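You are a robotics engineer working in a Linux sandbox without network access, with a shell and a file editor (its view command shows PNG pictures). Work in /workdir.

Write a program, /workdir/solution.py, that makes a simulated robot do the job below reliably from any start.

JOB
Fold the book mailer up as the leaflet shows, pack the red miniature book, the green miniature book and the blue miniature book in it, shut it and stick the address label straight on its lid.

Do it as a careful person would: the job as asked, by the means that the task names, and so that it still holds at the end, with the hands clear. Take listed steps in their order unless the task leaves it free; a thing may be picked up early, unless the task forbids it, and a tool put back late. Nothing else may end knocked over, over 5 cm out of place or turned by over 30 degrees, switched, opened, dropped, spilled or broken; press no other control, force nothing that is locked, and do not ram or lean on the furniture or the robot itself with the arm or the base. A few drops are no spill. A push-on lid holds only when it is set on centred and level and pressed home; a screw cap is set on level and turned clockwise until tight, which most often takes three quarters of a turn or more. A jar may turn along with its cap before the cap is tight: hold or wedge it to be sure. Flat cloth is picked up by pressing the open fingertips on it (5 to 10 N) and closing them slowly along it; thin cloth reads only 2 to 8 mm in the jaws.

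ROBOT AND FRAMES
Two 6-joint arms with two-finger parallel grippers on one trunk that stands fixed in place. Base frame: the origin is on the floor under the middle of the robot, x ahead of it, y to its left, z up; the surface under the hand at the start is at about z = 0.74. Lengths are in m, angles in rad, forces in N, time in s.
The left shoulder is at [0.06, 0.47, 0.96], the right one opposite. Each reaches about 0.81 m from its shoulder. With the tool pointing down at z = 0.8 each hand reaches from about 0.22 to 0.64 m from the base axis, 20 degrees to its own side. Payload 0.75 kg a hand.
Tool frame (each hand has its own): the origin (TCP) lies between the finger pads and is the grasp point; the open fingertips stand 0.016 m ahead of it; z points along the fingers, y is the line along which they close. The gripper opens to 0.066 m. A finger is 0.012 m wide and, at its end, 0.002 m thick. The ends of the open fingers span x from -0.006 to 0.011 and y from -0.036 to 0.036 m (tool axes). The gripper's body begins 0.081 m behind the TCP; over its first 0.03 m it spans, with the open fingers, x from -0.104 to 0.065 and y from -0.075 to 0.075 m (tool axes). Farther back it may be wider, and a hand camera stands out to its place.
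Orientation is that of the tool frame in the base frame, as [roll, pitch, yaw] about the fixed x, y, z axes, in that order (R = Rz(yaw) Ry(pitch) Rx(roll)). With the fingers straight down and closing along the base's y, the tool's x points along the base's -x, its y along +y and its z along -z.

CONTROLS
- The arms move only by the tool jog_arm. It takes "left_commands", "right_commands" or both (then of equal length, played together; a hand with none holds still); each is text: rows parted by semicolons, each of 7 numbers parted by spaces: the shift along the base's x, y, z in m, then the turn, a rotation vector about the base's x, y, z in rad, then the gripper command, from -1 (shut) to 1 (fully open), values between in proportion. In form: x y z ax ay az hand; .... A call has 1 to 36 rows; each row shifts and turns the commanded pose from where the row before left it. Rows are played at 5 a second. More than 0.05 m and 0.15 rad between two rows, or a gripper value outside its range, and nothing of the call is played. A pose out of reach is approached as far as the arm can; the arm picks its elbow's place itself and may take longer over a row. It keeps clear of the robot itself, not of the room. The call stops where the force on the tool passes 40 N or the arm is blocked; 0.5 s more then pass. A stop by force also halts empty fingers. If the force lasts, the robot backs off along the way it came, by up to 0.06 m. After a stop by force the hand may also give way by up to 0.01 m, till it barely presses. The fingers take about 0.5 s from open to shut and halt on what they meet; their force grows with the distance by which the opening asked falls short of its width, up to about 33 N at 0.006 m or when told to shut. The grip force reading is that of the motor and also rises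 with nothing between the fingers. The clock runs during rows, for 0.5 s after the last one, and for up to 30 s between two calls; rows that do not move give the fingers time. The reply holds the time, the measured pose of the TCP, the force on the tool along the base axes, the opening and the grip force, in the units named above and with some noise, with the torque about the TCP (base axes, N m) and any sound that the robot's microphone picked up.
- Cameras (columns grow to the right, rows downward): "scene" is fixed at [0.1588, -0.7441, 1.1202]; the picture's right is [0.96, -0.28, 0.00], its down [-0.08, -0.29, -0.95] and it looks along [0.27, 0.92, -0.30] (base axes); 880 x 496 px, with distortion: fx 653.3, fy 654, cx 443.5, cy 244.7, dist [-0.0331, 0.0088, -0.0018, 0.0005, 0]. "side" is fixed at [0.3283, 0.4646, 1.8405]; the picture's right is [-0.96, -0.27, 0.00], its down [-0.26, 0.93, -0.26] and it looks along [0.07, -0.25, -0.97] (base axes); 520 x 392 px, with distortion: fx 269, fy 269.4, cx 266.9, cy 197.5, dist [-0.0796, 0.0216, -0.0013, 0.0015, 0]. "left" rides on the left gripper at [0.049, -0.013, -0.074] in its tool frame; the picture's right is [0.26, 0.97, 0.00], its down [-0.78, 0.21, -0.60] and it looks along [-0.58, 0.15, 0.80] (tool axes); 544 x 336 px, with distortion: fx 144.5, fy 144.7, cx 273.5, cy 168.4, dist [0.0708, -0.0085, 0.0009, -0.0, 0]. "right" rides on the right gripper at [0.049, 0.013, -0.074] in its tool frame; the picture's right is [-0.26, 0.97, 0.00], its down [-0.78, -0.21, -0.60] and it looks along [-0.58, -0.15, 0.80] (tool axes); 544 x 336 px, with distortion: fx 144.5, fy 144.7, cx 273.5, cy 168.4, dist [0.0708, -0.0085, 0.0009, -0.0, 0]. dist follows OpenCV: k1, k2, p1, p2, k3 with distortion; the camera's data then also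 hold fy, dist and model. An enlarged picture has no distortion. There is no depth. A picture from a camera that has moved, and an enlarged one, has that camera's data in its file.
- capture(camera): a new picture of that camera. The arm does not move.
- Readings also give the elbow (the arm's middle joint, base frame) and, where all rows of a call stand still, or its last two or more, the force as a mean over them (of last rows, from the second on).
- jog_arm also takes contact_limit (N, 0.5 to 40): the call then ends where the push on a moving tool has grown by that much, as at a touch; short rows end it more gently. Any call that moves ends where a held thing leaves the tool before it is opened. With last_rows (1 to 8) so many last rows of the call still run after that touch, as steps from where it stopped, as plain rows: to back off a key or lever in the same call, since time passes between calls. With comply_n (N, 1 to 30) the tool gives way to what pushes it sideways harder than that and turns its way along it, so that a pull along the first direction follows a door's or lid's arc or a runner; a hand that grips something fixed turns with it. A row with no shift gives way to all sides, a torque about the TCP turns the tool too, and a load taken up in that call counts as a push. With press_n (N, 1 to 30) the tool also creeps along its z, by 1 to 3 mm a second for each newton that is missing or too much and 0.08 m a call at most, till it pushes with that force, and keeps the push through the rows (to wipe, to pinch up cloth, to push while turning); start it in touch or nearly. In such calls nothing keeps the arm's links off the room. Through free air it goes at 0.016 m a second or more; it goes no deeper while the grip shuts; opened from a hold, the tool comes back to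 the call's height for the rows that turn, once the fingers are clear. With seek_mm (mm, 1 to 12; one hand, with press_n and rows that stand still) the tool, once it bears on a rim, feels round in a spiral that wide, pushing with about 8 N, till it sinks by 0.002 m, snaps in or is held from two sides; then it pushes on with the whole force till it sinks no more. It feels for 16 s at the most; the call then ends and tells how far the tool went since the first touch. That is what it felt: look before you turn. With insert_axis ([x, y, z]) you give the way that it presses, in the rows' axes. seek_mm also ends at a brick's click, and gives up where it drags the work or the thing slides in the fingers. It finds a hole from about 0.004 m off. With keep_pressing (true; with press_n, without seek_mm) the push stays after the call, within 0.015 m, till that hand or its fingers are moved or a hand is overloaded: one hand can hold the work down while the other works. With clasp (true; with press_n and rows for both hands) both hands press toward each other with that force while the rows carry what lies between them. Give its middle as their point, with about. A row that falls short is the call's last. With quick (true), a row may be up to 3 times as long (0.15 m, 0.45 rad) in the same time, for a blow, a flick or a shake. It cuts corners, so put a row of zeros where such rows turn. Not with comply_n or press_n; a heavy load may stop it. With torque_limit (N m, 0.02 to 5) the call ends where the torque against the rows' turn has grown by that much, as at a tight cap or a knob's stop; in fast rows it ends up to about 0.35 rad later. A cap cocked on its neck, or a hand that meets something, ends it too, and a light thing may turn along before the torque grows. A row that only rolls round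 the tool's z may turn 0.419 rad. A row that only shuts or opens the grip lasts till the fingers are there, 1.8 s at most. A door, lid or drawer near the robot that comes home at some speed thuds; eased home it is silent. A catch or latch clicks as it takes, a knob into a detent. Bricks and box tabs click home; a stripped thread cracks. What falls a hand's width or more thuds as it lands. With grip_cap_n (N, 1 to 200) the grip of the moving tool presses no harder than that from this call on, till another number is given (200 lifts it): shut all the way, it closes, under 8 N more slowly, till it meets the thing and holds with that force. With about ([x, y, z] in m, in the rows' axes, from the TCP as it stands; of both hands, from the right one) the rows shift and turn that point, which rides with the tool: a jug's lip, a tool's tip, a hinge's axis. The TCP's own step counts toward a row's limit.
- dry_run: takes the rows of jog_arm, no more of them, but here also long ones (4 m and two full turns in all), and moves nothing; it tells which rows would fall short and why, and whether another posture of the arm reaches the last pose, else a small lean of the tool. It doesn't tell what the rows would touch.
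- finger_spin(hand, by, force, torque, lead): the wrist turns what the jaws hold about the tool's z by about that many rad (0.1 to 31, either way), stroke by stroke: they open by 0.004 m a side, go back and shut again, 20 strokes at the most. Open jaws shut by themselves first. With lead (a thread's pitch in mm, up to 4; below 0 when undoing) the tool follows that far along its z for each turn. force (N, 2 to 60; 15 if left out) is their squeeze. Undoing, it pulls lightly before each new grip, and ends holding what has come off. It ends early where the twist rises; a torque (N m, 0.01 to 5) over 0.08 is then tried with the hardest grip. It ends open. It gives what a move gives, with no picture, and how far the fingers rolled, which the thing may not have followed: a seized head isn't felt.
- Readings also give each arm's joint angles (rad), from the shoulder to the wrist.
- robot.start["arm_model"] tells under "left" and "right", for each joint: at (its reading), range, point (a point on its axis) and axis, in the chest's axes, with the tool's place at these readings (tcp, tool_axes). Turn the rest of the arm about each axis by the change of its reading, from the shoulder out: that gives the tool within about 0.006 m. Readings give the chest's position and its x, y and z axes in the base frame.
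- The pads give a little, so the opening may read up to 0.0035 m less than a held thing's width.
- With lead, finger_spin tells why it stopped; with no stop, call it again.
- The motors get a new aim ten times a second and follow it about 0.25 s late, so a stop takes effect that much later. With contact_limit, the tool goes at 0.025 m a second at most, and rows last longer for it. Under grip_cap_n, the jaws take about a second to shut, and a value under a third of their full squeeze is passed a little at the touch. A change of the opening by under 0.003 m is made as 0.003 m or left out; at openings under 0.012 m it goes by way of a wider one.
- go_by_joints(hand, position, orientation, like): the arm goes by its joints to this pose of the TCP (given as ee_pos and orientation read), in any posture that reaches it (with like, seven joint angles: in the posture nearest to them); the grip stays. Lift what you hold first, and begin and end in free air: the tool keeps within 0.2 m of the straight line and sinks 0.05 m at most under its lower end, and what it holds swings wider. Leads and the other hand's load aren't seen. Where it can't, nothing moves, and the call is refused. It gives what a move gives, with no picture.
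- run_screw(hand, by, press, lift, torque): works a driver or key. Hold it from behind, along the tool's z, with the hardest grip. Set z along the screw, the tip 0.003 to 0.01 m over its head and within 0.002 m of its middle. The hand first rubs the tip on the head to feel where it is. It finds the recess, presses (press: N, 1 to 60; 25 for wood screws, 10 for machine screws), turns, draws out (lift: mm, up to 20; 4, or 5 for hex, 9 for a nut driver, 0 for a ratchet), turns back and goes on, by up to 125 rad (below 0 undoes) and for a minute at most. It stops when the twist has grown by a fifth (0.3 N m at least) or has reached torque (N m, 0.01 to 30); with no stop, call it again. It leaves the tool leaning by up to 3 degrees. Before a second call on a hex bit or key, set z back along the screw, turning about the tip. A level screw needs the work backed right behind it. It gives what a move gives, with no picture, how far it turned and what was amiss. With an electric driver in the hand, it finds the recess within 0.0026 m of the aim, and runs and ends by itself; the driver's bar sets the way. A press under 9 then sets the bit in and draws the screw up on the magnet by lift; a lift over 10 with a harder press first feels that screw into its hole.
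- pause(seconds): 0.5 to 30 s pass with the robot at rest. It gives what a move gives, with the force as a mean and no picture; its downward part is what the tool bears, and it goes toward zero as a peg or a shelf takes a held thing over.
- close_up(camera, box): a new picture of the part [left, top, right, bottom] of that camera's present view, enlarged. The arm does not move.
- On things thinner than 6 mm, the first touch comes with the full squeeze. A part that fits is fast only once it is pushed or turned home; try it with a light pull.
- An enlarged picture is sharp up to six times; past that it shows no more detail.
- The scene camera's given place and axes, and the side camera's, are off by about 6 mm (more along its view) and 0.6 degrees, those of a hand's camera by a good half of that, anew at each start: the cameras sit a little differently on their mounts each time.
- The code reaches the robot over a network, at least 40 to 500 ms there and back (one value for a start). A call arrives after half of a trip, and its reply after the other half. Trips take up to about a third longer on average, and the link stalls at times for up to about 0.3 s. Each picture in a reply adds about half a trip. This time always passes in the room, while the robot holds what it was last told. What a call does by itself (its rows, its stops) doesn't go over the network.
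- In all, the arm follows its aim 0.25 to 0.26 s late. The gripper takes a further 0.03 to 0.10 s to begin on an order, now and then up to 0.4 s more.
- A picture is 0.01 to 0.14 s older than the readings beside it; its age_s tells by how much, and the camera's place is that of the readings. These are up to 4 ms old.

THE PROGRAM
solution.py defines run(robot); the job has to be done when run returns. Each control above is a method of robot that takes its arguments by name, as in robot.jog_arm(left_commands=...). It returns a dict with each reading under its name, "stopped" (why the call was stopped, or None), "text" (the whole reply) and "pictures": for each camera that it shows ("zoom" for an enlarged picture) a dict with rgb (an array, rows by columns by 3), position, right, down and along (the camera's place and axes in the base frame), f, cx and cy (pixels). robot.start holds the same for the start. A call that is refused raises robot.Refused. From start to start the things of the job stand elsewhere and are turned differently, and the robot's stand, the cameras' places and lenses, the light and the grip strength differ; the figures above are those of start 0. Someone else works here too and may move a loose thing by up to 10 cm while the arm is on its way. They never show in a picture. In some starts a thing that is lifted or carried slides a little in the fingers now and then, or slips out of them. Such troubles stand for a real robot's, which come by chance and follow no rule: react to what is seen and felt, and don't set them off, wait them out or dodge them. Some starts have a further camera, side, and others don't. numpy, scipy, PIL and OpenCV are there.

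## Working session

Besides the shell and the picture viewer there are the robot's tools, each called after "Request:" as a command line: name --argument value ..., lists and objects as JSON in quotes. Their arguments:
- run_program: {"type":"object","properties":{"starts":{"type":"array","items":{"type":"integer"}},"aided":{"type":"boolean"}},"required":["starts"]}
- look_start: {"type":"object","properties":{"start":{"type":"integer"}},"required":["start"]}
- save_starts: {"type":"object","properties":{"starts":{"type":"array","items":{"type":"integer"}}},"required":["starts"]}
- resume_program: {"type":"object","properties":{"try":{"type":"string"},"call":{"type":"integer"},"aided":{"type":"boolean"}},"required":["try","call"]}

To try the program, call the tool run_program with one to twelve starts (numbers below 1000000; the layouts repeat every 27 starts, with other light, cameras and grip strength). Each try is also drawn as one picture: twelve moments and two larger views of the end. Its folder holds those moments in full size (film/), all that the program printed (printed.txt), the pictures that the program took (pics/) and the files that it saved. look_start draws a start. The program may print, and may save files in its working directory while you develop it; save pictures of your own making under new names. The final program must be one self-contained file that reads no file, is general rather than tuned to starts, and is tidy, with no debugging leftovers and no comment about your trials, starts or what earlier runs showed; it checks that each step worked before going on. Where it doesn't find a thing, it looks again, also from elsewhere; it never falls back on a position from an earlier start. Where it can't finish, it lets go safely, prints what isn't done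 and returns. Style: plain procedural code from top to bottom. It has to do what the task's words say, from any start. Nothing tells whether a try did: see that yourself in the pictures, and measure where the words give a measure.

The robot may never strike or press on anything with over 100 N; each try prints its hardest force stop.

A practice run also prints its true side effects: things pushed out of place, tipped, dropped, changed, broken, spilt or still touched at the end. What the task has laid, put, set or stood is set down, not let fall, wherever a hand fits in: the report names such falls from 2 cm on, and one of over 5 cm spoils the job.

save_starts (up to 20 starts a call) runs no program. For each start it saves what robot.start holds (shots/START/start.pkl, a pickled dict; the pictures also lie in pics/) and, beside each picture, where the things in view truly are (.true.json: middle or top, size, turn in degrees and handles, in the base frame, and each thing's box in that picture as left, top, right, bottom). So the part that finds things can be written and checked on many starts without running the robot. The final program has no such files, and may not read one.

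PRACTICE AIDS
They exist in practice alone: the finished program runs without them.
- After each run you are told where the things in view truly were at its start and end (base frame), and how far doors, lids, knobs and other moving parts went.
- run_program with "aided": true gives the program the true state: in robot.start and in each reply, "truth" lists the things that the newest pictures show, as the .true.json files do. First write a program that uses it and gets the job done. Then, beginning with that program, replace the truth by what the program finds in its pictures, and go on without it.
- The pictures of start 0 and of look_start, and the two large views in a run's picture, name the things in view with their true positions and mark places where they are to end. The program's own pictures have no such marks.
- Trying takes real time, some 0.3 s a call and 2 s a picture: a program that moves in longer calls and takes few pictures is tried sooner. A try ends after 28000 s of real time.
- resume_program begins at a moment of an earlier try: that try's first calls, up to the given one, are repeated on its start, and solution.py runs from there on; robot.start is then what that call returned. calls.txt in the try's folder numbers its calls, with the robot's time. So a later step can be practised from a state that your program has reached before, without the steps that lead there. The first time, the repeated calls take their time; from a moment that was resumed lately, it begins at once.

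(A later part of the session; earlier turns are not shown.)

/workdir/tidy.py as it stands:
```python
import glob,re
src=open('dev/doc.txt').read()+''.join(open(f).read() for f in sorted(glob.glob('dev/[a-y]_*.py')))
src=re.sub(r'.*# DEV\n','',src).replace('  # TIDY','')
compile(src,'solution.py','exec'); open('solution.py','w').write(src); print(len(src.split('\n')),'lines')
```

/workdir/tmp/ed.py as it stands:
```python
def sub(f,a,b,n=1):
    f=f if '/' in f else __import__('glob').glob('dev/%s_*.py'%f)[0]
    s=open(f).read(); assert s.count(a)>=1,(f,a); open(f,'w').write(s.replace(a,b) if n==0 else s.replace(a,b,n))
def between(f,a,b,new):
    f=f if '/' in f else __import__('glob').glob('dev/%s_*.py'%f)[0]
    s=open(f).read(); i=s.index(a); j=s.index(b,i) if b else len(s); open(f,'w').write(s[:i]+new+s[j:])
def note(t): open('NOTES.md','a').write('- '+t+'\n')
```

Request:
run_program --starts '[195,174]' --aided true

```text
start 195: the program ran to its end; ended at 61 s after 33 calls; force stops 0; side effects: none; picture: runs/145_start195/film.png
truly, at the start (base frame, m): book mailer middle [0.322, 0.104, 0.741], turned -83.0 degrees; miniature book middle [0.261, 0.534, 0.76], turned -87.0 degrees; book mailer inside top [0.326, 0.105, 0.743], turned -83.0 degrees; miniature book middle [0.368, 0.546, 0.76], turned -84.0 degrees; miniature book middle [0.476, 0.558, 0.76], turned -81.0 degrees; address label middle [0.261, -0.261, 0.815], turned -61.0 degrees; book mailer front wall middle [0.24, 0.094, 0.741], turned to 0.0 degrees (shut 90.0, open 0.0); book mailer right front ear middle [0.257, -0.028, 0.741], turned to -0.0 degrees (shut 90.0, open 0.0); book mailer right outer wall middle [0.339, -0.03, 0.741], turned to -0.0 degrees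 (shut 90.0, open 0.0); book mailer right wall top middle [0.344, -0.064, 0.741], turned to -0.0 degrees (shut 90.0, open 0.0); book mailer back wall middle [0.405, 0.115, 0.741], turned to -0.0 degrees (shut 90.0, open 0.0); book mailer right back ear middle [0.419, -0.007, 0.741], turned to 0.0 degrees (shut 90.0, open 0.0); book mailer right inner wall middle [0.348, -0.098, 0.741], turned to -0.0 degrees (shut 90.0, open 0.0); book board middle [0.368, 0.546, 0.746], turned -84.0 degrees; book mailer left front ear middle [0.226, 0.215, 0.741], turned to -0.0 degrees (shut 90.0, open 0.0); book mailer left outer wall middle [0.305, 0.238, 0.741], turned to -0.0 degrees (shut 90.0, open 0.0)
truly, at the end (base frame, m): book mailer middle [0.322, 0.104, 0.741], turned -83.0 degrees; miniature book middle [0.261, 0.534, 0.76], turned -87.0 degrees; book mailer inside top [0.326, 0.105, 0.743], turned -83.0 degrees; miniature book middle [0.368, 0.546, 0.76], turned -84.0 degrees; miniature book middle [0.476, 0.558, 0.76], turned -81.0 degrees; address label middle [0.261, -0.261, 0.815], turned -61.0 degrees; label feeder middle [0.298, -0.241, 0.777], turned -61.0 degrees; book board middle [0.368, 0.546, 0.746], turned -84.0 degrees; book mailer right inner wall middle [0.348, -0.098, 0.741], turned to -0.0 degrees (shut 90.0, open 0.0); book mailer left lid wing middle [0.471, 0.239, 0.741], turned to 0.0 degrees (shut 90.0, open 0.0); book mailer left inner wall middle [0.297, 0.306, 0.741], turned to -0.0 degrees (shut 90.0, open 0.0); book mailer left back ear middle [0.388, 0.236, 0.741], turned to 0.0 degrees (shut 90.0, open 0.0); book mailer right wall top middle [0.344, -0.064, 0.741], turned to -0.0 degrees (shut 90.0, open 0.0); book mailer left wall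 top middle [0.301, 0.273, 0.741], turned to -0.0 degrees (shut 90.0, open 0.0); book mailer right outer wall middle [0.339, -0.03, 0.741], turned to -0.0 degrees (shut 90.0, open 0.0); book mailer left outer wall middle [0.305, 0.238, 0.741], turned to -0.0 degrees (shut 90.0, open 0.0)
truly, parts that move: book mailer front wall turns from 90 (shut) to 0 (open) degrees: 0 at the start, 0 to 0 on the way, 0 at the end; book mailer right front ear turns from 90 (shut) to 0 (open) degrees: -0 at the start, -0 to -0 on the way, -0 at the end; book mailer right outer wall turns from 90 (shut) to 0 (open) degrees: -0 at the start, -0 to -0 on the way, -0 at the end; book mailer right wall top turns from 90 (shut) to 0 (open) degrees: -0 at the start, -0 to -0 on the way, -0 at the end; book mailer back wall turns from 90 (shut) to 0 (open) degrees: -0 at the start, -0 to -0 on the way, -0 at the end; book mailer right back ear turns from 90 (shut) to 0 (open) degrees: 0 at the start, 0 to 0 on the way, 0 at the end; book mailer right inner wall turns from 90 (shut) to 0 (open) degrees: -0 at the start, -0 to -0 on the way, -0 at the end; book mailer left front ear turns from 90 (shut) to 0 (open) degrees: -0 at the start, -0 to -0 on the way, -0 at the end
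{'label': ([0.262, -0.259], -61), 'red': ([0.256, 0.533], -87), 'green': ([0.363, 0.547], -82), 'blue': ([0.47, 0.558], -80)} 0.751 33

start 174: the program ran to its end; ended at 52 s after 33 calls; force stops 0; side effects: none; picture: runs/145_start174/film.png
truly, at the start (base frame, m): book mailer middle [0.306, -0.029, 0.741], turned -104.0 degrees; miniature book middle [0.358, 0.368, 0.76], turned -66.0 degrees; book mailer inside top [0.31, -0.029, 0.743], turned -104.0 degrees; miniature book middle [0.454, 0.417, 0.76], turned -63.0 degrees; miniature book middle [0.549, 0.467, 0.76], turned -60.0 degrees; address label middle [0.257, -0.362, 0.815], turned -73.0 degrees; book board middle [0.454, 0.417, 0.746], turned -63.0 degrees; book mailer left inner wall middle [0.356, 0.169, 0.741], turned to -0.0 degrees (shut 90.0, open 0.0); book mailer front wall middle [0.226, -0.009, 0.741], turned to 0.0 degrees (shut 90.0, open 0.0); book mailer left wall top middle [0.347, 0.136, 0.741], turned to -0.0 degrees (shut 90.0, open 0.0); book mailer back wall middle [0.387, -0.049, 0.741], turned to -0.0 degrees (shut 90.0, open 0.0); book mailer right outer wall middle [0.274, -0.16, 0.741], turned to -0.0 degrees (shut 90.0, open 0.0); book mailer right front ear middle [0.198, -0.128, 0.741], turned to -0.0 degrees (shut 90.0, open 0.0); book mailer left front ear middle [0.257, 0.11, 0.741], turned to -0.0 degrees (shut 90.0, open 0.0); book mailer left outer wall middle [0.339, 0.103, 0.741], turned to -0.0 degrees (shut 90.0, open 0.0); book mailer right back ear middle [0.356, -0.167, 0.741], turned to 0.0 degrees (shut 90.0, open 0.0)
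truly, at the end (base frame, m): book mailer middle [0.306, -0.029, 0.741], turned -104.0 degrees; miniature book middle [0.358, 0.368, 0.76], turned -66.0 degrees; book mailer inside top [0.31, -0.029, 0.743], turned -104.0 degrees; miniature book middle [0.454, 0.417, 0.76], turned -63.0 degrees; miniature book middle [0.549, 0.467, 0.76], turned -60.0 degrees; address label middle [0.257, -0.362, 0.815], turned -73.0 degrees; label feeder middle [0.298, -0.349, 0.777], turned -73.0 degrees; book board middle [0.454, 0.417, 0.746], turned -63.0 degrees; book mailer right inner wall middle [0.257, -0.226, 0.741], turned to -0.0 degrees (shut 90.0, open 0.0); book mailer right wall top middle [0.265, -0.193, 0.741], turned to -0.0 degrees (shut 90.0, open 0.0); book mailer right back ear middle [0.356, -0.167, 0.741], turned to 0.0 degrees (shut 90.0, open 0.0); book mailer right outer wall middle [0.274, -0.16, 0.741], turned to -0.0 degrees (shut 90.0, open 0.0); book mailer right lid wing middle [0.438, -0.18, 0.741], turned to 0.0 degrees (shut 90.0, open 0.0); book mailer right front ear middle [0.198, -0.128, 0.741], turned to -0.0 degrees (shut 90.0, open 0.0); book mailer back wall middle [0.387, -0.049, 0.741], turned to -0.0 degrees (shut 90.0, open 0.0); book mailer lid middle [0.466, -0.068, 0.741], turned to -0.0 degrees (shut 90.0, open 0.0)
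truly, parts that move: book mailer left inner wall turns from 90 (shut) to 0 (open) degrees: -0 at the start, -0 to -0 on the way, -0 at the end; book mailer front wall turns from 90 (shut) to 0 (open) degrees: 0 at the start, 0 to 0 on the way, 0 at the end; book mailer left wall top turns from 90 (shut) to 0 (open) degrees: -0 at the start, -0 to -0 on the way, -0 at the end; book mailer back wall turns from 90 (shut) to 0 (open) degrees: -0 at the start, -0 to -0 on the way, -0 at the end; book mailer right outer wall turns from 90 (shut) to 0 (open) degrees: -0 at the start, -0 to -0 on the way, -0 at the end; book mailer right front ear turns from 90 (shut) to 0 (open) degrees: -0 at the start, -0 to -0 on the way, -0 at the end; book mailer left front ear turns from 90 (shut) to 0 (open) degrees: -0 at the start, -0 to -0 on the way, -0 at the end; book mailer left outer wall turns from 90 (shut) to 0 (open) degrees: -0 at the start, -0 to -0 on the way, -0 at the end
{'label': ([0.259, -0.363], -72), 'red': ([0.357, 0.367], -66), 'green': ([0.453, 0.416], -63), 'blue': ([0.547, 0.465], -60)} 0.647 33
```

```bash
cd /workdir && python3 tidy.py && cp solution.py old/solution_run146.py && rm -rf old/dev146 && cp -r dev old/dev146 && python3 - <<'E'
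exec(open('tmp/ed.py').read())
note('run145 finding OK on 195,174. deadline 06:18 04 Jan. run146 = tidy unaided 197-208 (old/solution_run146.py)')
E
```

```text
2562 lines
```

Request:
run_program --starts '[197,198,199,200,201,202,203,204,205,206,207,208]'

```text
start 197: the program ran to its end; ended at 1131 s after 653 calls; force stops 0; side effects: none; picture: runs/146_start197/film.png
truly, at the start (base frame, m): book mailer middle [0.326, 0.057, 0.741], turned -127.0 degrees; miniature book middle [0.624, 0.411, 0.76], turned 79.0 degrees; book mailer inside top [0.329, 0.054, 0.743], turned -127.0 degrees; miniature book middle [0.517, 0.427, 0.76], turned 82.0 degrees; miniature book middle [0.41, 0.442, 0.76], turned 85.0 degrees; address label middle [0.32, -0.327, 0.815], turned -110.0 degrees; book mailer back wall middle [0.393, 0.007, 0.741], turned to -0.0 degrees (shut 90.0, open 0.0); book mailer right back ear middle [0.318, -0.09, 0.741], turned to 0.0 degrees (shut 90.0, open 0.0); book mailer right outer wall middle [0.245, -0.052, 0.741], turned to -0.0 degrees (shut 90.0, open 0.0); book mailer lid middle [0.458, -0.042, 0.741], turned to -0.0 degrees (shut 90.0, open 0.0); book mailer right lid wing middle [0.389, -0.134, 0.741], turned to 0.0 degrees (shut 90.0, open 0.0); book mailer right wall top middle [0.224, -0.08, 0.741], turned to -0.0 degrees (shut 90.0, open 0.0); book mailer front wall middle [0.26, 0.106, 0.741], turned to 0.0 degrees (shut 90.0, open 0.0); book mailer right inner wall middle [0.204, -0.107, 0.741], turned to -0.0 degrees (shut 90.0, open 0.0); book mailer right front ear middle [0.187, 0.007, 0.741], turned to -0.0 degrees (shut 90.0, open 0.0); book mailer left back ear middle [0.465, 0.106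, 0.741], turned to 0.0 degrees (shut 90.0, open 0.0)
truly, at the end (base frame, m): book mailer middle [0.386, 0.091, 0.741], turned -89.0 degrees; miniature book middle [0.386, 0.037, 0.751], turned 98.0 degrees; book mailer inside top [0.39, 0.092, 0.743], turned -89.0 degrees; miniature book middle [0.385, 0.15, 0.751], turned -88.0 degrees; miniature book middle [0.385, 0.095, 0.751], turned -88.0 degrees; address label middle [0.386, 0.08, 0.804], turned -87.0 degrees; book mailer left wall top middle [0.385, 0.192, 0.805], turned to 89.8 degrees (shut 90.0, open 0.0); book mailer right wall top middle [0.388, -0.009, 0.804], turned to 94.6 degrees (shut 90.0, open 0.0); book mailer left outer wall middle [0.385, 0.195, 0.773], turned to 89.6 degrees (shut 90.0, open 0.0); book mailer left front ear middle [0.356, 0.191, 0.772], turned to 89.4 degrees (shut 90.0, open 0.0); book mailer left lid wing middle [0.387, 0.184, 0.779], turned to 89.1 degrees (shut 90.0, open 0.0); book mailer left inner wall middle [0.385, 0.188, 0.774], turned to 89.5 degrees (shut 90.0, open 0.0); book mailer right outer wall middle [0.388, -0.012, 0.773], turned to 89.6 degrees (shut 90.0, open 0.0); book mailer right lid wing middle [0.389, -0.001, 0.779], turned to 89.0 degrees (shut 90.0, open 0.0); book mailer right front ear middle [0.359, -0.009, 0.772], turned to 89.5 degrees (shut 90.0, open 0.0); book mailer right inner wall middle [0.388, -0.005, 0.773], turned to 84.7 degrees (shut 90.0, open 0.0)
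truly, parts that move: book mailer back wall turns from 90 (shut) to 0 (open) degrees: -0 at the start, -0 to 92.9 on the way, 91.2 at the end; book mailer right back ear turns from 90 (shut) to 0 (open) degrees: 0 at the start, -72.5 to 172 on the way, 89.9 at the end; book mailer right outer wall turns from 90 (shut) to 0 (open) degrees: -0 at the start, -0 to 90.5 on the way, 89.6 at the end; book mailer lid turns from 90 (shut) to 0 (open) degrees: -0 at the start, -20.4 to 91.5 on the way, 91.5 at the end; book mailer right lid wing turns from 90 (shut) to 0 (open) degrees: 0 at the start, -39.8 to 172 on the way, 89 at the end; book mailer right wall top turns from 90 (shut) to 0 (open) degrees: -0 at the start, -0 to 98.7 on the way, 94.6 at the end; book mailer front wall turns from 90 (shut) to 0 (open) degrees: 0 at the start, 0 to 160.4 on the way, 89.2 at the end; book mailer right inner wall turns from 90 (shut) to 0 (open) degrees: -0 at the start, -0 to 110.4 on the way, 84.7 at the end
raise the back wall
raise the front wall
bend the left wing back
fold the left back ear in
fold the left front ear in
raise the left wall
roll the left wall in
fold the right back ear in
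fold the right front ear in
raise the right wall
roll the right wall in
pack the red book
pack the green book
pack the blue book
fold the left wing in
fold the right wing in
shut the lid
stick the label on
done: the mailer is folded, packed, shut and labelled

start 198: the program ran to its end; ended at 1256 s after 698 calls; force stops 0; side effects: none; picture: runs/146_start198/film.png
truly, at the start (base frame, m): book mailer middle [0.35, 0.075, 0.741], turned -123.0 degrees; miniature book middle [0.506, 0.328, 0.76], turned -40.0 degrees; book mailer inside top [0.353, 0.073, 0.743], turned -123.0 degrees; miniature book middle [0.571, 0.415, 0.76], turned -37.0 degrees; miniature book middle [0.636, 0.501, 0.76], turned -34.0 degrees; address label middle [0.396, -0.253, 0.815], turned -104.0 degrees; book mailer right outer wall middle [0.278, -0.039, 0.741], turned to -0.0 degrees (shut 90.0, open 0.0); book mailer right front ear middle [0.215, 0.016, 0.741], turned to -0.0 degrees (shut 90.0, open 0.0); book mailer right wall top middle [0.259, -0.068, 0.741], turned to -0.0 degrees (shut 90.0, open 0.0); book mailer right back ear middle [0.353, -0.072, 0.741], turned to 0.0 degrees (shut 90.0, open 0.0); book mailer front wall middle [0.28, 0.12, 0.741], turned to 0.0 degrees (shut 90.0, open 0.0); book mailer right inner wall middle [0.241, -0.097, 0.741], turned to -0.0 degrees (shut 90.0, open 0.0); book mailer back wall middle [0.42, 0.031, 0.741], turned to -0.0 degrees (shut 90.0, open 0.0); book mailer right lid wing middle [0.427, -0.11, 0.741], turned to 0.0 degrees (shut 90.0, open 0.0); book mailer lid middle [0.489, -0.013, 0.741], turned to -0.0 degrees (shut 90.0, open 0.0); book mailer left front ear middle [0.347, 0.222, 0.741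], turned to -0.0 degrees (shut 90.0, open 0.0)
truly, at the end (base frame, m): book mailer middle [0.369, 0.098, 0.741], turned -91.0 degrees; miniature book middle [0.367, 0.041, 0.751], turned 88.0 degrees; book mailer inside top [0.373, 0.098, 0.743], turned -91.0 degrees; miniature book middle [0.375, 0.155, 0.751], turned 87.0 degrees; miniature book middle [0.369, 0.096, 0.751], turned -92.0 degrees; address label middle [0.371, 0.087, 0.804], turned -88.0 degrees; book mailer left wall top middle [0.371, 0.199, 0.805], turned to 88.4 degrees (shut 90.0, open 0.0); book mailer right wall top middle [0.367, -0.002, 0.805], turned to 81.8 degrees (shut 90.0, open 0.0); book mailer left outer wall middle [0.371, 0.202, 0.773], turned to 89.6 degrees (shut 90.0, open 0.0); book mailer left lid wing middle [0.372, 0.19, 0.779], turned to 90.5 degrees (shut 90.0, open 0.0); book mailer right outer wall middle [0.367, -0.005, 0.773], turned to 89.6 degrees (shut 90.0, open 0.0); book mailer left inner wall middle [0.371, 0.195, 0.774], turned to 91.0 degrees (shut 90.0, open 0.0); book mailer right lid wing middle [0.369, 0.006, 0.779], turned to 89.1 degrees (shut 90.0, open 0.0); book mailer right front ear middle [0.338, -0.001, 0.772], turned to 89.5 degrees (shut 90.0, open 0.0); book mailer right inner wall middle [0.367, 0.002, 0.775], turned to 97.5 degrees (shut 90.0, open 0.0); book mailer left back ear middle [0.399, 0.198, 0.771], turned to 89.5 degrees (shut 90.0, open 0.0)
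truly, parts that move: book mailer right outer wall turns from 90 (shut) to 0 (open) degrees: -0 at the start, -0.2 to 90.7 on the way, 89.6 at the end; book mailer right front ear turns from 90 (shut) to 0 (open) degrees: -0 at the start, -73.8 to 172 on the way, 89.5 at the end; book mailer right wall top turns from 90 (shut) to 0 (open) degrees: -0 at the start, -0.3 to 98.6 on the way, 81.8 at the end; book mailer right back ear turns from 90 (shut) to 0 (open) degrees: 0 at the start, -71.6 to 172 on the way, 89.5 at the end; book mailer front wall turns from 90 (shut) to 0 (open) degrees: 0 at the start, 0 to 159.9 on the way, 89.2 at the end; book mailer right inner wall turns from 90 (shut) to 0 (open) degrees: -0 at the start, -0 to 112 on the way, 97.5 at the end; book mailer back wall turns from 90 (shut) to 0 (open) degrees: -0 at the start, -0 to 149.4 on the way, 91.2 at the end; book mailer right lid wing turns from 90 (shut) to 0 (open) degrees: 0 at the start, -47.9 to 172 on the way, 89.1 at the end
raise the back wall
raise the front wall
crease the back wall
fold the left back ear in
fold the left front ear in
raise the left wall
roll the left wall in
fold the right back ear in
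fold the right front ear in
raise the right wall
roll the right wall in
pack the red book
pack the green book
pack the blue book
fold the left wing in
fold the right wing in
shut the lid
stick the label on
done: the mailer is folded, packed, shut and labelled

start 199: the program ran to its end; ended at 1314 s after 656 calls; force stops 0; side effects: none; picture: runs/146_start199/film.png
truly, at the start (base frame, m): book mailer middle [0.326, 0.066, 0.741], turned -85.0 degrees; miniature book middle [0.419, 0.426, 0.76], turned -118.0 degrees; book mailer inside top [0.33, 0.067, 0.743], turned -85.0 degrees; miniature book middle [0.517, 0.38, 0.76], turned -115.0 degrees; miniature book middle [0.615, 0.335, 0.76], turned -112.0 degrees; address label middle [0.27, -0.302, 0.815], turned -80.0 degrees; book board middle [0.517, 0.38, 0.746], turned -115.0 degrees; book mailer right front ear middle [0.255, -0.062, 0.741], turned to -0.0 degrees (shut 90.0, open 0.0); book mailer front wall middle [0.244, 0.06, 0.741], turned to 0.0 degrees (shut 90.0, open 0.0); book mailer right outer wall middle [0.337, -0.068, 0.741], turned to -0.0 degrees (shut 90.0, open 0.0); book mailer left inner wall middle [0.31, 0.27, 0.741], turned to -0.0 degrees (shut 90.0, open 0.0); book mailer right wall top middle [0.34, -0.103, 0.741], turned to -0.0 degrees (shut 90.0, open 0.0); book mailer left wall top middle [0.313, 0.236, 0.741], turned to -0.0 degrees (shut 90.0, open 0.0); book mailer right back ear middle [0.417, -0.049, 0.741], turned to 0.0 degrees (shut 90.0, open 0.0); book mailer right inner wall middle [0.343, -0.137, 0.741], turned to -0.0 degrees (shut 90.0, open 0.0); book mailer left back ear middle [0.398, 0.195, 0.741], turned to 0.0 degrees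 (shut 90.0, open 0.0)
truly, at the end (base frame, m): book mailer middle [0.354, 0.11, 0.741], turned -88.0 degrees; book mailer inside top [0.358, 0.111, 0.743], turned -88.0 degrees; miniature book middle [0.357, 0.167, 0.751], turned 93.0 degrees; miniature book middle [0.354, 0.111, 0.751], turned -88.0 degrees; address label middle [0.354, 0.102, 0.804], turned -87.0 degrees; book mailer left wall top middle [0.35, 0.211, 0.804], turned to 94.1 degrees (shut 90.0, open 0.0); book mailer right wall top middle [0.358, 0.01, 0.804], turned to 94.7 degrees (shut 90.0, open 0.0); book mailer left outer wall middle [0.35, 0.214, 0.773], turned to 89.6 degrees (shut 90.0, open 0.0); book mailer left lid wing middle [0.352, 0.203, 0.779], turned to 89.0 degrees (shut 90.0, open 0.0); book mailer left front ear middle [0.321, 0.209, 0.772], turned to 89.4 degrees (shut 90.0, open 0.0); book mailer left inner wall middle [0.35, 0.207, 0.773], turned to 85.2 degrees (shut 90.0, open 0.0); book mailer right outer wall middle [0.358, 0.007, 0.773], turned to 89.6 degrees (shut 90.0, open 0.0); book mailer right lid wing middle [0.359, 0.018, 0.779], turned to 89.1 degrees (shut 90.0, open 0.0); book mailer right front ear middle [0.329, 0.009, 0.772], turned to 89.5 degrees (shut 90.0, open 0.0); book mailer left back ear middle [0.378, 0.212, 0.771], turned to 89.5 degrees (shut 90.0, open 0.0); book mailer right inner wall middle [0.358, 0.014, 0.773], turned to 84.6 degrees (shut 90.0, open 0.0)
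truly, parts that move: book mailer right front ear turns from 90 (shut) to 0 (open) degrees: -0 at the start, -76.9 to 172 on the way, 89.5 at the end; book mailer front wall turns from 90 (shut) to 0 (open) degrees: 0 at the start, 0 to 160.8 on the way, 89.2 at the end; book mailer right outer wall turns from 90 (shut) to 0 (open) degrees: -0 at the start, -0.2 to 90.5 on the way, 89.6 at the end; book mailer left inner wall turns from 90 (shut) to 0 (open) degrees: -0 at the start, -0 to 111.2 on the way, 85.2 at the end; book mailer right wall top turns from 90 (shut) to 0 (open) degrees: -0 at the start, -0 to 98.8 on the way, 94.7 at the end; book mailer left wall top turns from 90 (shut) to 0 (open) degrees: -0 at the start, -0.4 to 98.1 on the way, 94.1 at the end; book mailer right back ear turns from 90 (shut) to 0 (open) degrees: 0 at the start, -71.7 to 172 on the way, 89.8 at the end; book mailer right inner wall turns from 90 (shut) to 0 (open) degrees: -0 at the start, -0.1 to 109.5 on the way, 84.6 at the end
raise the back wall
raise the front wall
bend the left wing back
fold the left back ear in
fold the left front ear in
raise the left wall
roll the left wall in
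fold the right back ear in
fold the right front ear in
raise the right wall
roll the right wall in
pack the red book
pack the green book
pack the blue book
fold the left wing in
fold the right wing in
shut the lid
stick the label on
done: the mailer is folded, packed, shut and labelled

start 200: the program ran to its end; ended at 1122 s after 613 calls; force stops 0; side effects: none; picture: runs/146_start200/film.png
truly, at the start (base frame, m): book mailer middle [0.377, 0.075, 0.741], turned -116.0 degrees; miniature book middle [0.571, 0.323, 0.76], turned 8.0 degrees; book mailer inside top [0.38, 0.073, 0.743], turned -116.0 degrees; miniature book middle [0.55, 0.429, 0.76], turned 11.0 degrees; miniature book middle [0.529, 0.535, 0.76], turned 14.0 degrees; address label middle [0.378, -0.344, 0.815], turned -87.0 degrees; book mailer right front ear middle [0.25, -0.001, 0.741], turned to -0.0 degrees (shut 90.0, open 0.0); book mailer right outer wall middle [0.318, -0.047, 0.741], turned to -0.0 degrees (shut 90.0, open 0.0); book mailer right wall top middle [0.303, -0.078, 0.741], turned to -0.0 degrees (shut 90.0, open 0.0); book mailer right inner wall middle [0.289, -0.109, 0.741], turned to -0.0 degrees (shut 90.0, open 0.0); book mailer right back ear middle [0.397, -0.071, 0.741], turned to 0.0 degrees (shut 90.0, open 0.0); book mailer front wall middle [0.302, 0.11, 0.741], turned to 0.0 degrees (shut 90.0, open 0.0); book mailer back wall middle [0.452, 0.039, 0.741], turned to -0.0 degrees (shut 90.0, open 0.0); book mailer left front ear middle [0.356, 0.22, 0.741], turned to -0.0 degrees (shut 90.0, open 0.0); book mailer right lid wing middle [0.475, -0.1, 0.741], turned to 0.0 degrees (shut 90.0, open 0.0); book mailer left wall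 top middle [0.45, 0.228, 0.741], turned to -0.0 degrees (shut 90.0, open 0.0)
truly, at the end (base frame, m): book mailer middle [0.38, 0.102, 0.741], turned -85.0 degrees; miniature book middle [0.385, 0.048, 0.751], turned -84.0 degrees; book mailer inside top [0.384, 0.102, 0.743], turned -85.0 degrees; miniature book middle [0.38, 0.159, 0.751], turned -86.0 degrees; miniature book middle [0.383, 0.103, 0.751], turned -85.0 degrees; address label middle [0.38, 0.096, 0.804], turned -85.0 degrees; book mailer left wall top middle [0.372, 0.202, 0.804], turned to 92.3 degrees (shut 90.0, open 0.0); book mailer right wall top middle [0.388, 0.002, 0.804], turned to 94.3 degrees (shut 90.0, open 0.0); book mailer left outer wall middle [0.372, 0.205, 0.773], turned to 89.6 degrees (shut 90.0, open 0.0); book mailer left lid wing middle [0.374, 0.194, 0.779], turned to 89.1 degrees (shut 90.0, open 0.0); book mailer left front ear middle [0.343, 0.199, 0.772], turned to 89.5 degrees (shut 90.0, open 0.0); book mailer left inner wall middle [0.372, 0.198, 0.774], turned to 87.0 degrees (shut 90.0, open 0.0); book mailer right outer wall middle [0.388, -0.001, 0.773], turned to 89.6 degrees (shut 90.0, open 0.0); book mailer right lid wing middle [0.389, 0.01, 0.779], turned to 89.1 degrees (shut 90.0, open 0.0); book mailer right front ear middle [0.359, 0.0, 0.772], turned to 90.0 degrees (shut 90.0, open 0.0); book mailer right inner wall middle [0.388, 0.006, 0.773], turned to 85.0 degrees (shut 90.0, open 0.0)
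truly, parts that move: book mailer right front ear turns from 90 (shut) to 0 (open) degrees: -0 at the start, -77 to 172 on the way, 90 at the end; book mailer right outer wall turns from 90 (shut) to 0 (open) degrees: -0 at the start, -0.5 to 90.5 on the way, 89.6 at the end; book mailer right wall top turns from 90 (shut) to 0 (open) degrees: -0 at the start, -0.4 to 98.9 on the way, 94.3 at the end; book mailer right inner wall turns from 90 (shut) to 0 (open) degrees: -0 at the start, -0 to 110.7 on the way, 85 at the end; book mailer right back ear turns from 90 (shut) to 0 (open) degrees: 0 at the start, -70.1 to 172 on the way, 90.1 at the end; book mailer front wall turns from 90 (shut) to 0 (open) degrees: 0 at the start, 0 to 160.9 on the way, 89.2 at the end; book mailer back wall turns from 90 (shut) to 0 (open) degrees: -0 at the start, -0 to 92.6 on the way, 91.2 at the end; book mailer left front ear turns from 90 (shut) to 0 (open) degrees: -0 at the start, -77 to 172 on the way, 89.5 at the end
raise the back wall
raise the front wall
fold the left back ear in
fold the left front ear in
raise the left wall
roll the left wall in
bend the right wing back
fold the right back ear in
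fold the right front ear in
raise the right wall
roll the right wall in
pack the red book
pack the green book
pack the blue book
fold the left wing in
fold the right wing in
shut the lid
stick the label on
done: the mailer is folded, packed, shut and labelled

start 201: the program ran to its end; ended at 1162 s after 684 calls; force stops 0; side effects: none; picture: runs/146_start201/film.png
truly, at the start (base frame, m): book mailer middle [0.306, -0.028, 0.741], turned -104.0 degrees; miniature book middle [0.358, 0.368, 0.76], turned -66.0 degrees; book mailer inside top [0.31, -0.029, 0.743], turned -104.0 degrees; miniature book middle [0.453, 0.418, 0.76], turned -63.0 degrees; miniature book middle [0.549, 0.467, 0.76], turned -60.0 degrees; address label middle [0.257, -0.362, 0.815], turned -73.0 degrees; book mailer left inner wall middle [0.355, 0.169, 0.741], turned to -0.0 degrees (shut 90.0, open 0.0); book mailer left wall top middle [0.347, 0.136, 0.741], turned to -0.0 degrees (shut 90.0, open 0.0); book mailer left outer wall middle [0.339, 0.103, 0.741], turned to -0.0 degrees (shut 90.0, open 0.0); book board middle [0.453, 0.418, 0.746], turned -63.0 degrees; book mailer left front ear middle [0.257, 0.11, 0.741], turned to -0.0 degrees (shut 90.0, open 0.0); book mailer left back ear middle [0.415, 0.071, 0.741], turned to 0.0 degrees (shut 90.0, open 0.0); book mailer front wall middle [0.226, -0.008, 0.741], turned to 0.0 degrees (shut 90.0, open 0.0); book mailer back wall middle [0.387, -0.048, 0.741], turned to -0.0 degrees (shut 90.0, open 0.0); book mailer right outer wall middle [0.274, -0.159, 0.741], turned to -0.0 degrees (shut 90.0, open 0.0); book mailer right front ear middle [0.198, -0.128, 0.741], turned to -0.0 degrees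 (shut 90.0, open 0.0)
truly, at the end (base frame, m): book mailer middle [0.405, 0.067, 0.741], turned -88.0 degrees; miniature book middle [0.407, 0.009, 0.751], turned 93.0 degrees; miniature book middle [0.407, 0.125, 0.751], turned 90.0 degrees; miniature book middle [0.407, 0.07, 0.751], turned 92.0 degrees; address label middle [0.403, 0.059, 0.804], turned -86.0 degrees; book mailer left wall top middle [0.402, 0.167, 0.804], turned to 93.9 degrees (shut 90.0, open 0.0); book mailer right wall top middle [0.408, -0.033, 0.804], turned to 94.2 degrees (shut 90.0, open 0.0); book mailer left outer wall middle [0.402, 0.171, 0.773], turned to 89.6 degrees (shut 90.0, open 0.0); book mailer left lid wing middle [0.403, 0.16, 0.779], turned to 89.0 degrees (shut 90.0, open 0.0); book mailer left front ear middle [0.372, 0.166, 0.772], turned to 89.6 degrees (shut 90.0, open 0.0); book mailer left inner wall middle [0.402, 0.164, 0.773], turned to 85.4 degrees (shut 90.0, open 0.0); book mailer right outer wall middle [0.408, -0.036, 0.773], turned to 89.6 degrees (shut 90.0, open 0.0); book mailer right lid wing middle [0.409, -0.025, 0.779], turned to 89.0 degrees (shut 90.0, open 0.0); book mailer right front ear middle [0.378, -0.034, 0.772], turned to 89.6 degrees (shut 90.0, open 0.0); book mailer right inner wall middle [0.407, -0.029, 0.773], turned to 85.1 degrees (shut 90.0, open 0.0); book mailer right back ear middle [0.436, -0.032, 0.771], turned to 90.0 degrees (shut 90.0, open 0.0)
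truly, parts that move: book mailer left inner wall turns from 90 (shut) to 0 (open) degrees: -0 at the start, -0 to 110.2 on the way, 85.4 at the end; book mailer left wall top turns from 90 (shut) to 0 (open) degrees: -0 at the start, -0.4 to 98.1 on the way, 93.9 at the end; book mailer left outer wall turns from 90 (shut) to 0 (open) degrees: -0 at the start, -0.1 to 90.7 on the way, 89.6 at the end; book mailer left front ear turns from 90 (shut) to 0 (open) degrees: -0 at the start, -76.2 to 172 on the way, 89.6 at the end; book mailer left back ear turns from 90 (shut) to 0 (open) degrees: 0 at the start, -56.4 to 172 on the way, 89.5 at the end; book mailer front wall turns from 90 (shut) to 0 (open) degrees: 0 at the start, 0 to 160.6 on the way, 89.3 at the end; book mailer back wall turns from 90 (shut) to 0 (open) degrees: -0 at the start, -0 to 150.1 on the way, 91.2 at the end; book mailer right outer wall turns from 90 (shut) to 0 (open) degrees: -0 at the start, -0 to 90.5 on the way, 89.6 at the end
raise the back wall
raise the front wall
crease the back wall
fold the left back ear in
fold the left front ear in
raise the left wall
roll the left wall in
fold the right back ear in
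fold the right front ear in
raise the right wall
roll the right wall in
pack the red book
trying to pack the red book: the book is not in the hand
pack the red book
pack the green book
pack the blue book
fold the left wing in
fold the right wing in
shut the lid
stick the label on
done: the mailer is folded, packed, shut and labelled

start 202: the program ran to its end; ended at 1285 s after 721 calls; force stops 1, the hardest at 40 N; side effects: none; picture: runs/146_start202/film.png
truly, at the start (base frame, m): book mailer middle [0.323, 0.078, 0.741], turned -74.0 degrees; miniature book middle [0.571, 0.569, 0.76], turned 129.0 degrees; book mailer inside top [0.327, 0.079, 0.743], turned -74.0 degrees; miniature book middle [0.491, 0.497, 0.76], turned 132.0 degrees; miniature book middle [0.411, 0.425, 0.76], turned 135.0 degrees; address label middle [0.304, -0.296, 0.815], turned -56.0 degrees; book board middle [0.491, 0.497, 0.746], turned 132.0 degrees; book mailer left inner wall middle [0.266, 0.274, 0.741], turned to -0.0 degrees (shut 90.0, open 0.0); book mailer left lid wing middle [0.449, 0.234, 0.741], turned to 0.0 degrees (shut 90.0, open 0.0); book mailer left back ear middle [0.367, 0.218, 0.741], turned to 0.0 degrees (shut 90.0, open 0.0); book mailer right front ear middle [0.279, -0.062, 0.741], turned to -0.0 degrees (shut 90.0, open 0.0); book mailer front wall middle [0.243, 0.055, 0.741], turned to 0.0 degrees (shut 90.0, open 0.0); book mailer left wall top middle [0.276, 0.241, 0.741], turned to -0.0 degrees (shut 90.0, open 0.0); book mailer right outer wall middle [0.36, -0.052, 0.741], turned to -0.0 degrees (shut 90.0, open 0.0); book mailer right wall top middle [0.37, -0.085, 0.741], turned to -0.0 degrees (shut 90.0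, open 0.0); book mailer left outer wall middle [0.285, 0.208, 0.741], turned to -0.0 degrees (shut 90.0, open 0.0)
truly, at the end (base frame, m): book mailer middle [0.368, 0.089, 0.741], turned -91.0 degrees; miniature book middle [0.367, 0.028, 0.751], turned 90.0 degrees; book mailer inside top [0.372, 0.089, 0.743], turned -91.0 degrees; miniature book middle [0.371, 0.148, 0.751], turned -90.0 degrees; miniature book middle [0.369, 0.089, 0.751], turned -90.0 degrees; address label middle [0.368, 0.078, 0.804], turned -90.0 degrees; book mailer left wall top middle [0.37, 0.19, 0.805], turned to 85.6 degrees (shut 90.0, open 0.0); book mailer right wall top middle [0.367, -0.011, 0.804], turned to 93.8 degrees (shut 90.0, open 0.0); book mailer left outer wall middle [0.37, 0.193, 0.773], turned to 89.6 degrees (shut 90.0, open 0.0); book mailer left lid wing middle [0.371, 0.182, 0.779], turned to 89.4 degrees (shut 90.0, open 0.0); book mailer left front ear middle [0.34, 0.19, 0.772], turned to 89.5 degrees (shut 90.0, open 0.0); book mailer right outer wall middle [0.367, -0.014, 0.773], turned to 89.6 degrees (shut 90.0, open 0.0); book mailer left inner wall middle [0.37, 0.186, 0.774], turned to 93.7 degrees (shut 90.0, open 0.0); book mailer right lid wing middle [0.369, -0.002, 0.779], turned to 90.4 degrees (shut 90.0, open 0.0); book mailer right front ear middle [0.338, -0.01, 0.772], turned to 89.8 degrees (shut 90.0, open 0.0); book mailer right inner wall middle [0.367, -0.007, 0.773], turned to 85.5 degrees (shut 90.0, open 0.0)
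truly, parts that move: book mailer left inner wall turns from 90 (shut) to 0 (open) degrees: -0 at the start, -0 to 111.9 on the way, 93.7 at the end; book mailer left lid wing turns from 90 (shut) to 0 (open) degrees: 0 at the start, -59.6 to 172 on the way, 89.4 at the end; book mailer left back ear turns from 90 (shut) to 0 (open) degrees: 0 at the start, -78.8 to 172 on the way, 89.5 at the end; book mailer right front ear turns from 90 (shut) to 0 (open) degrees: -0 at the start, -13.5 to 172 on the way, 89.8 at the end; book mailer front wall turns from 90 (shut) to 0 (open) degrees: 0 at the start, 0 to 141.2 on the way, 89.2 at the end; book mailer left wall top turns from 90 (shut) to 0 (open) degrees: -0 at the start, -0 to 98.5 on the way, 85.6 at the end; book mailer right outer wall turns from 90 (shut) to 0 (open) degrees: -0 at the start, -0.1 to 90.5 on the way, 89.6 at the end; book mailer right wall top turns from 90 (shut) to 0 (open) degrees: -0 at the start, -0.5 to 98.9 on the way, 93.8 at the end
raise the back wall
raise the front wall
fold the left back ear in
fold the left front ear in
raise the left wall
roll the left wall in
bend the right wing back
fold the right back ear in
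fold the right front ear in
fold the right front ear in
raise the right wall
roll the right wall in
pack the red book
pack the green book
pack the blue book
fold the left wing in
fold the right wing in
fold the right wing in
shut the lid
open the half-shut lid
stick the label on
done: the mailer is folded, packed, shut and labelled

start 203: the program ran to its end; ended at 1162 s after 656 calls; force stops 0; side effects: none; picture: runs/146_start203/film.png
truly, at the start (base frame, m): book mailer middle [0.326, 0.143, 0.741], turned -125.0 degrees; miniature book middle [0.395, 0.484, 0.76], turned -101.0 degrees; book mailer inside top [0.329, 0.141, 0.743], turned -125.0 degrees; miniature book middle [0.502, 0.469, 0.76], turned -98.0 degrees; miniature book middle [0.609, 0.454, 0.76], turned -95.0 degrees; address label middle [0.401, -0.266, 0.815], turned -87.0 degrees; book mailer right outer wall middle [0.249, 0.032, 0.741], turned to -0.0 degrees (shut 90.0, open 0.0); book mailer right back ear middle [0.324, -0.004, 0.741], turned to 0.0 degrees (shut 90.0, open 0.0); book mailer right wall top middle [0.23, 0.003, 0.741], turned to -0.0 degrees (shut 90.0, open 0.0); book mailer right inner wall middle [0.21, -0.025, 0.741], turned to -0.0 degrees (shut 90.0, open 0.0); book mailer right front ear middle [0.189, 0.088, 0.741], turned to -0.0 degrees (shut 90.0, open 0.0); book mailer back wall middle [0.394, 0.096, 0.741], turned to -0.0 degrees (shut 90.0, open 0.0); book mailer right lid wing middle [0.396, -0.045, 0.741], turned to 0.0 degrees (shut 90.0, open 0.0); book mailer front wall middle [0.258, 0.19, 0.741], turned to 0.0 degrees (shut 90.0, open 0.0); book mailer lid middle [0.461, 0.05, 0.741], turned to -0.0 degrees (shut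 90.0, open 0.0); book board middle [0.502, 0.469, 0.746], turned -98.0 degrees
truly, at the end (base frame, m): book mailer middle [0.365, 0.094, 0.741], turned -89.0 degrees; miniature book middle [0.367, 0.036, 0.751], turned 93.0 degrees; book mailer inside top [0.369, 0.094, 0.743], turned -89.0 degrees; miniature book middle [0.364, 0.145, 0.751], turned 94.0 degrees; miniature book middle [0.365, 0.091, 0.751], turned -86.0 degrees; address label middle [0.366, 0.085, 0.804], turned -88.0 degrees; book mailer left wall top middle [0.364, 0.194, 0.804], turned to 93.4 degrees (shut 90.0, open 0.0); book mailer right wall top middle [0.367, -0.006, 0.804], turned to 94.6 degrees (shut 90.0, open 0.0); book mailer left outer wall middle [0.364, 0.197, 0.773], turned to 89.6 degrees (shut 90.0, open 0.0); book mailer right outer wall middle [0.367, -0.01, 0.773], turned to 89.6 degrees (shut 90.0, open 0.0); book mailer left lid wing middle [0.365, 0.186, 0.779], turned to 89.6 degrees (shut 90.0, open 0.0); book mailer right lid wing middle [0.368, 0.002, 0.779], turned to 89.0 degrees (shut 90.0, open 0.0); book mailer right front ear middle [0.337, -0.007, 0.772], turned to 89.5 degrees (shut 90.0, open 0.0); book mailer left inner wall middle [0.364, 0.19, 0.773], turned to 86.0 degrees (shut 90.0, open 0.0); book mailer right inner wall middle [0.367, -0.002, 0.773], turned to 84.7 degrees (shut 90.0, open 0.0); book mailer left back ear middle [0.392, 0.194, 0.771], turned to 89.5 degrees (shut 90.0, open 0.0)
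truly, parts that move: book mailer right outer wall turns from 90 (shut) to 0 (open) degrees: -0 at the start, -0.3 to 90.5 on the way, 89.6 at the end; book mailer right back ear turns from 90 (shut) to 0 (open) degrees: 0 at the start, -58.3 to 172 on the way, 89.5 at the end; book mailer right wall top turns from 90 (shut) to 0 (open) degrees: -0 at the start, -0 to 98.9 on the way, 94.6 at the end; book mailer right inner wall turns from 90 (shut) to 0 (open) degrees: -0 at the start, -0 to 110.2 on the way, 84.7 at the end; book mailer right front ear turns from 90 (shut) to 0 (open) degrees: -0 at the start, -77.2 to 172 on the way, 89.5 at the end; book mailer back wall turns from 90 (shut) to 0 (open) degrees: -0 at the start, -0 to 91.9 on the way, 91.2 at the end; book mailer right lid wing turns from 90 (shut) to 0 (open) degrees: 0 at the start, -44.2 to 172 on the way, 89 at the end; book mailer front wall turns from 90 (shut) to 0 (open) degrees: 0 at the start, 0 to 160.9 on the way, 89.2 at the end
raise the back wall
raise the front wall
bend the left wing back
fold the left back ear in
fold the left front ear in
raise the left wall
roll the left wall in
fold the right back ear in
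fold the right front ear in
raise the right wall
roll the right wall in
pack the red book
pack the green book
pack the blue book
fold the left wing in
fold the right wing in
shut the lid
stick the label on
done: the mailer is folded, packed, shut and labelled

start 204: the program ran to its end; ended at 1347 s after 634 calls; force stops 0; side effects: none; picture: runs/146_start204/film.png
truly, at the start (base frame, m): book mailer middle [0.338, 0.037, 0.741], turned -91.0 degrees; miniature book middle [0.586, 0.341, 0.76], turned 4.0 degrees; book mailer inside top [0.342, 0.036, 0.743], turned -91.0 degrees; miniature book middle [0.572, 0.448, 0.76], turned 7.0 degrees; miniature book middle [0.559, 0.555, 0.76], turned 10.0 degrees; address label middle [0.358, -0.263, 0.815], turned -94.0 degrees; book mailer right outer wall middle [0.337, -0.098, 0.741], turned to -0.0 degrees (shut 90.0, open 0.0); book mailer right back ear middle [0.419, -0.087, 0.741], turned to 0.0 degrees (shut 90.0, open 0.0); book mailer right wall top middle [0.337, -0.133, 0.741], turned to -0.0 degrees (shut 90.0, open 0.0); book mailer right front ear middle [0.256, -0.085, 0.741], turned to -0.0 degrees (shut 90.0, open 0.0); book mailer back wall middle [0.422, 0.036, 0.741], turned to -0.0 degrees (shut 90.0, open 0.0); book mailer front wall middle [0.256, 0.037, 0.741], turned to 0.0 degrees (shut 90.0, open 0.0); book mailer right inner wall middle [0.336, -0.167, 0.741], turned to -0.0 degrees (shut 90.0, open 0.0); book mailer right lid wing middle [0.502, -0.08, 0.741], turned to 0.0 degrees (shut 90.0, open 0.0); book mailer lid middle [0.503, 0.035, 0.741], turned to -0.0 degrees (shut 90.0, open 0.0); label feeder middle [0.401, -0.266, 0.777], turned -94.0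 degrees
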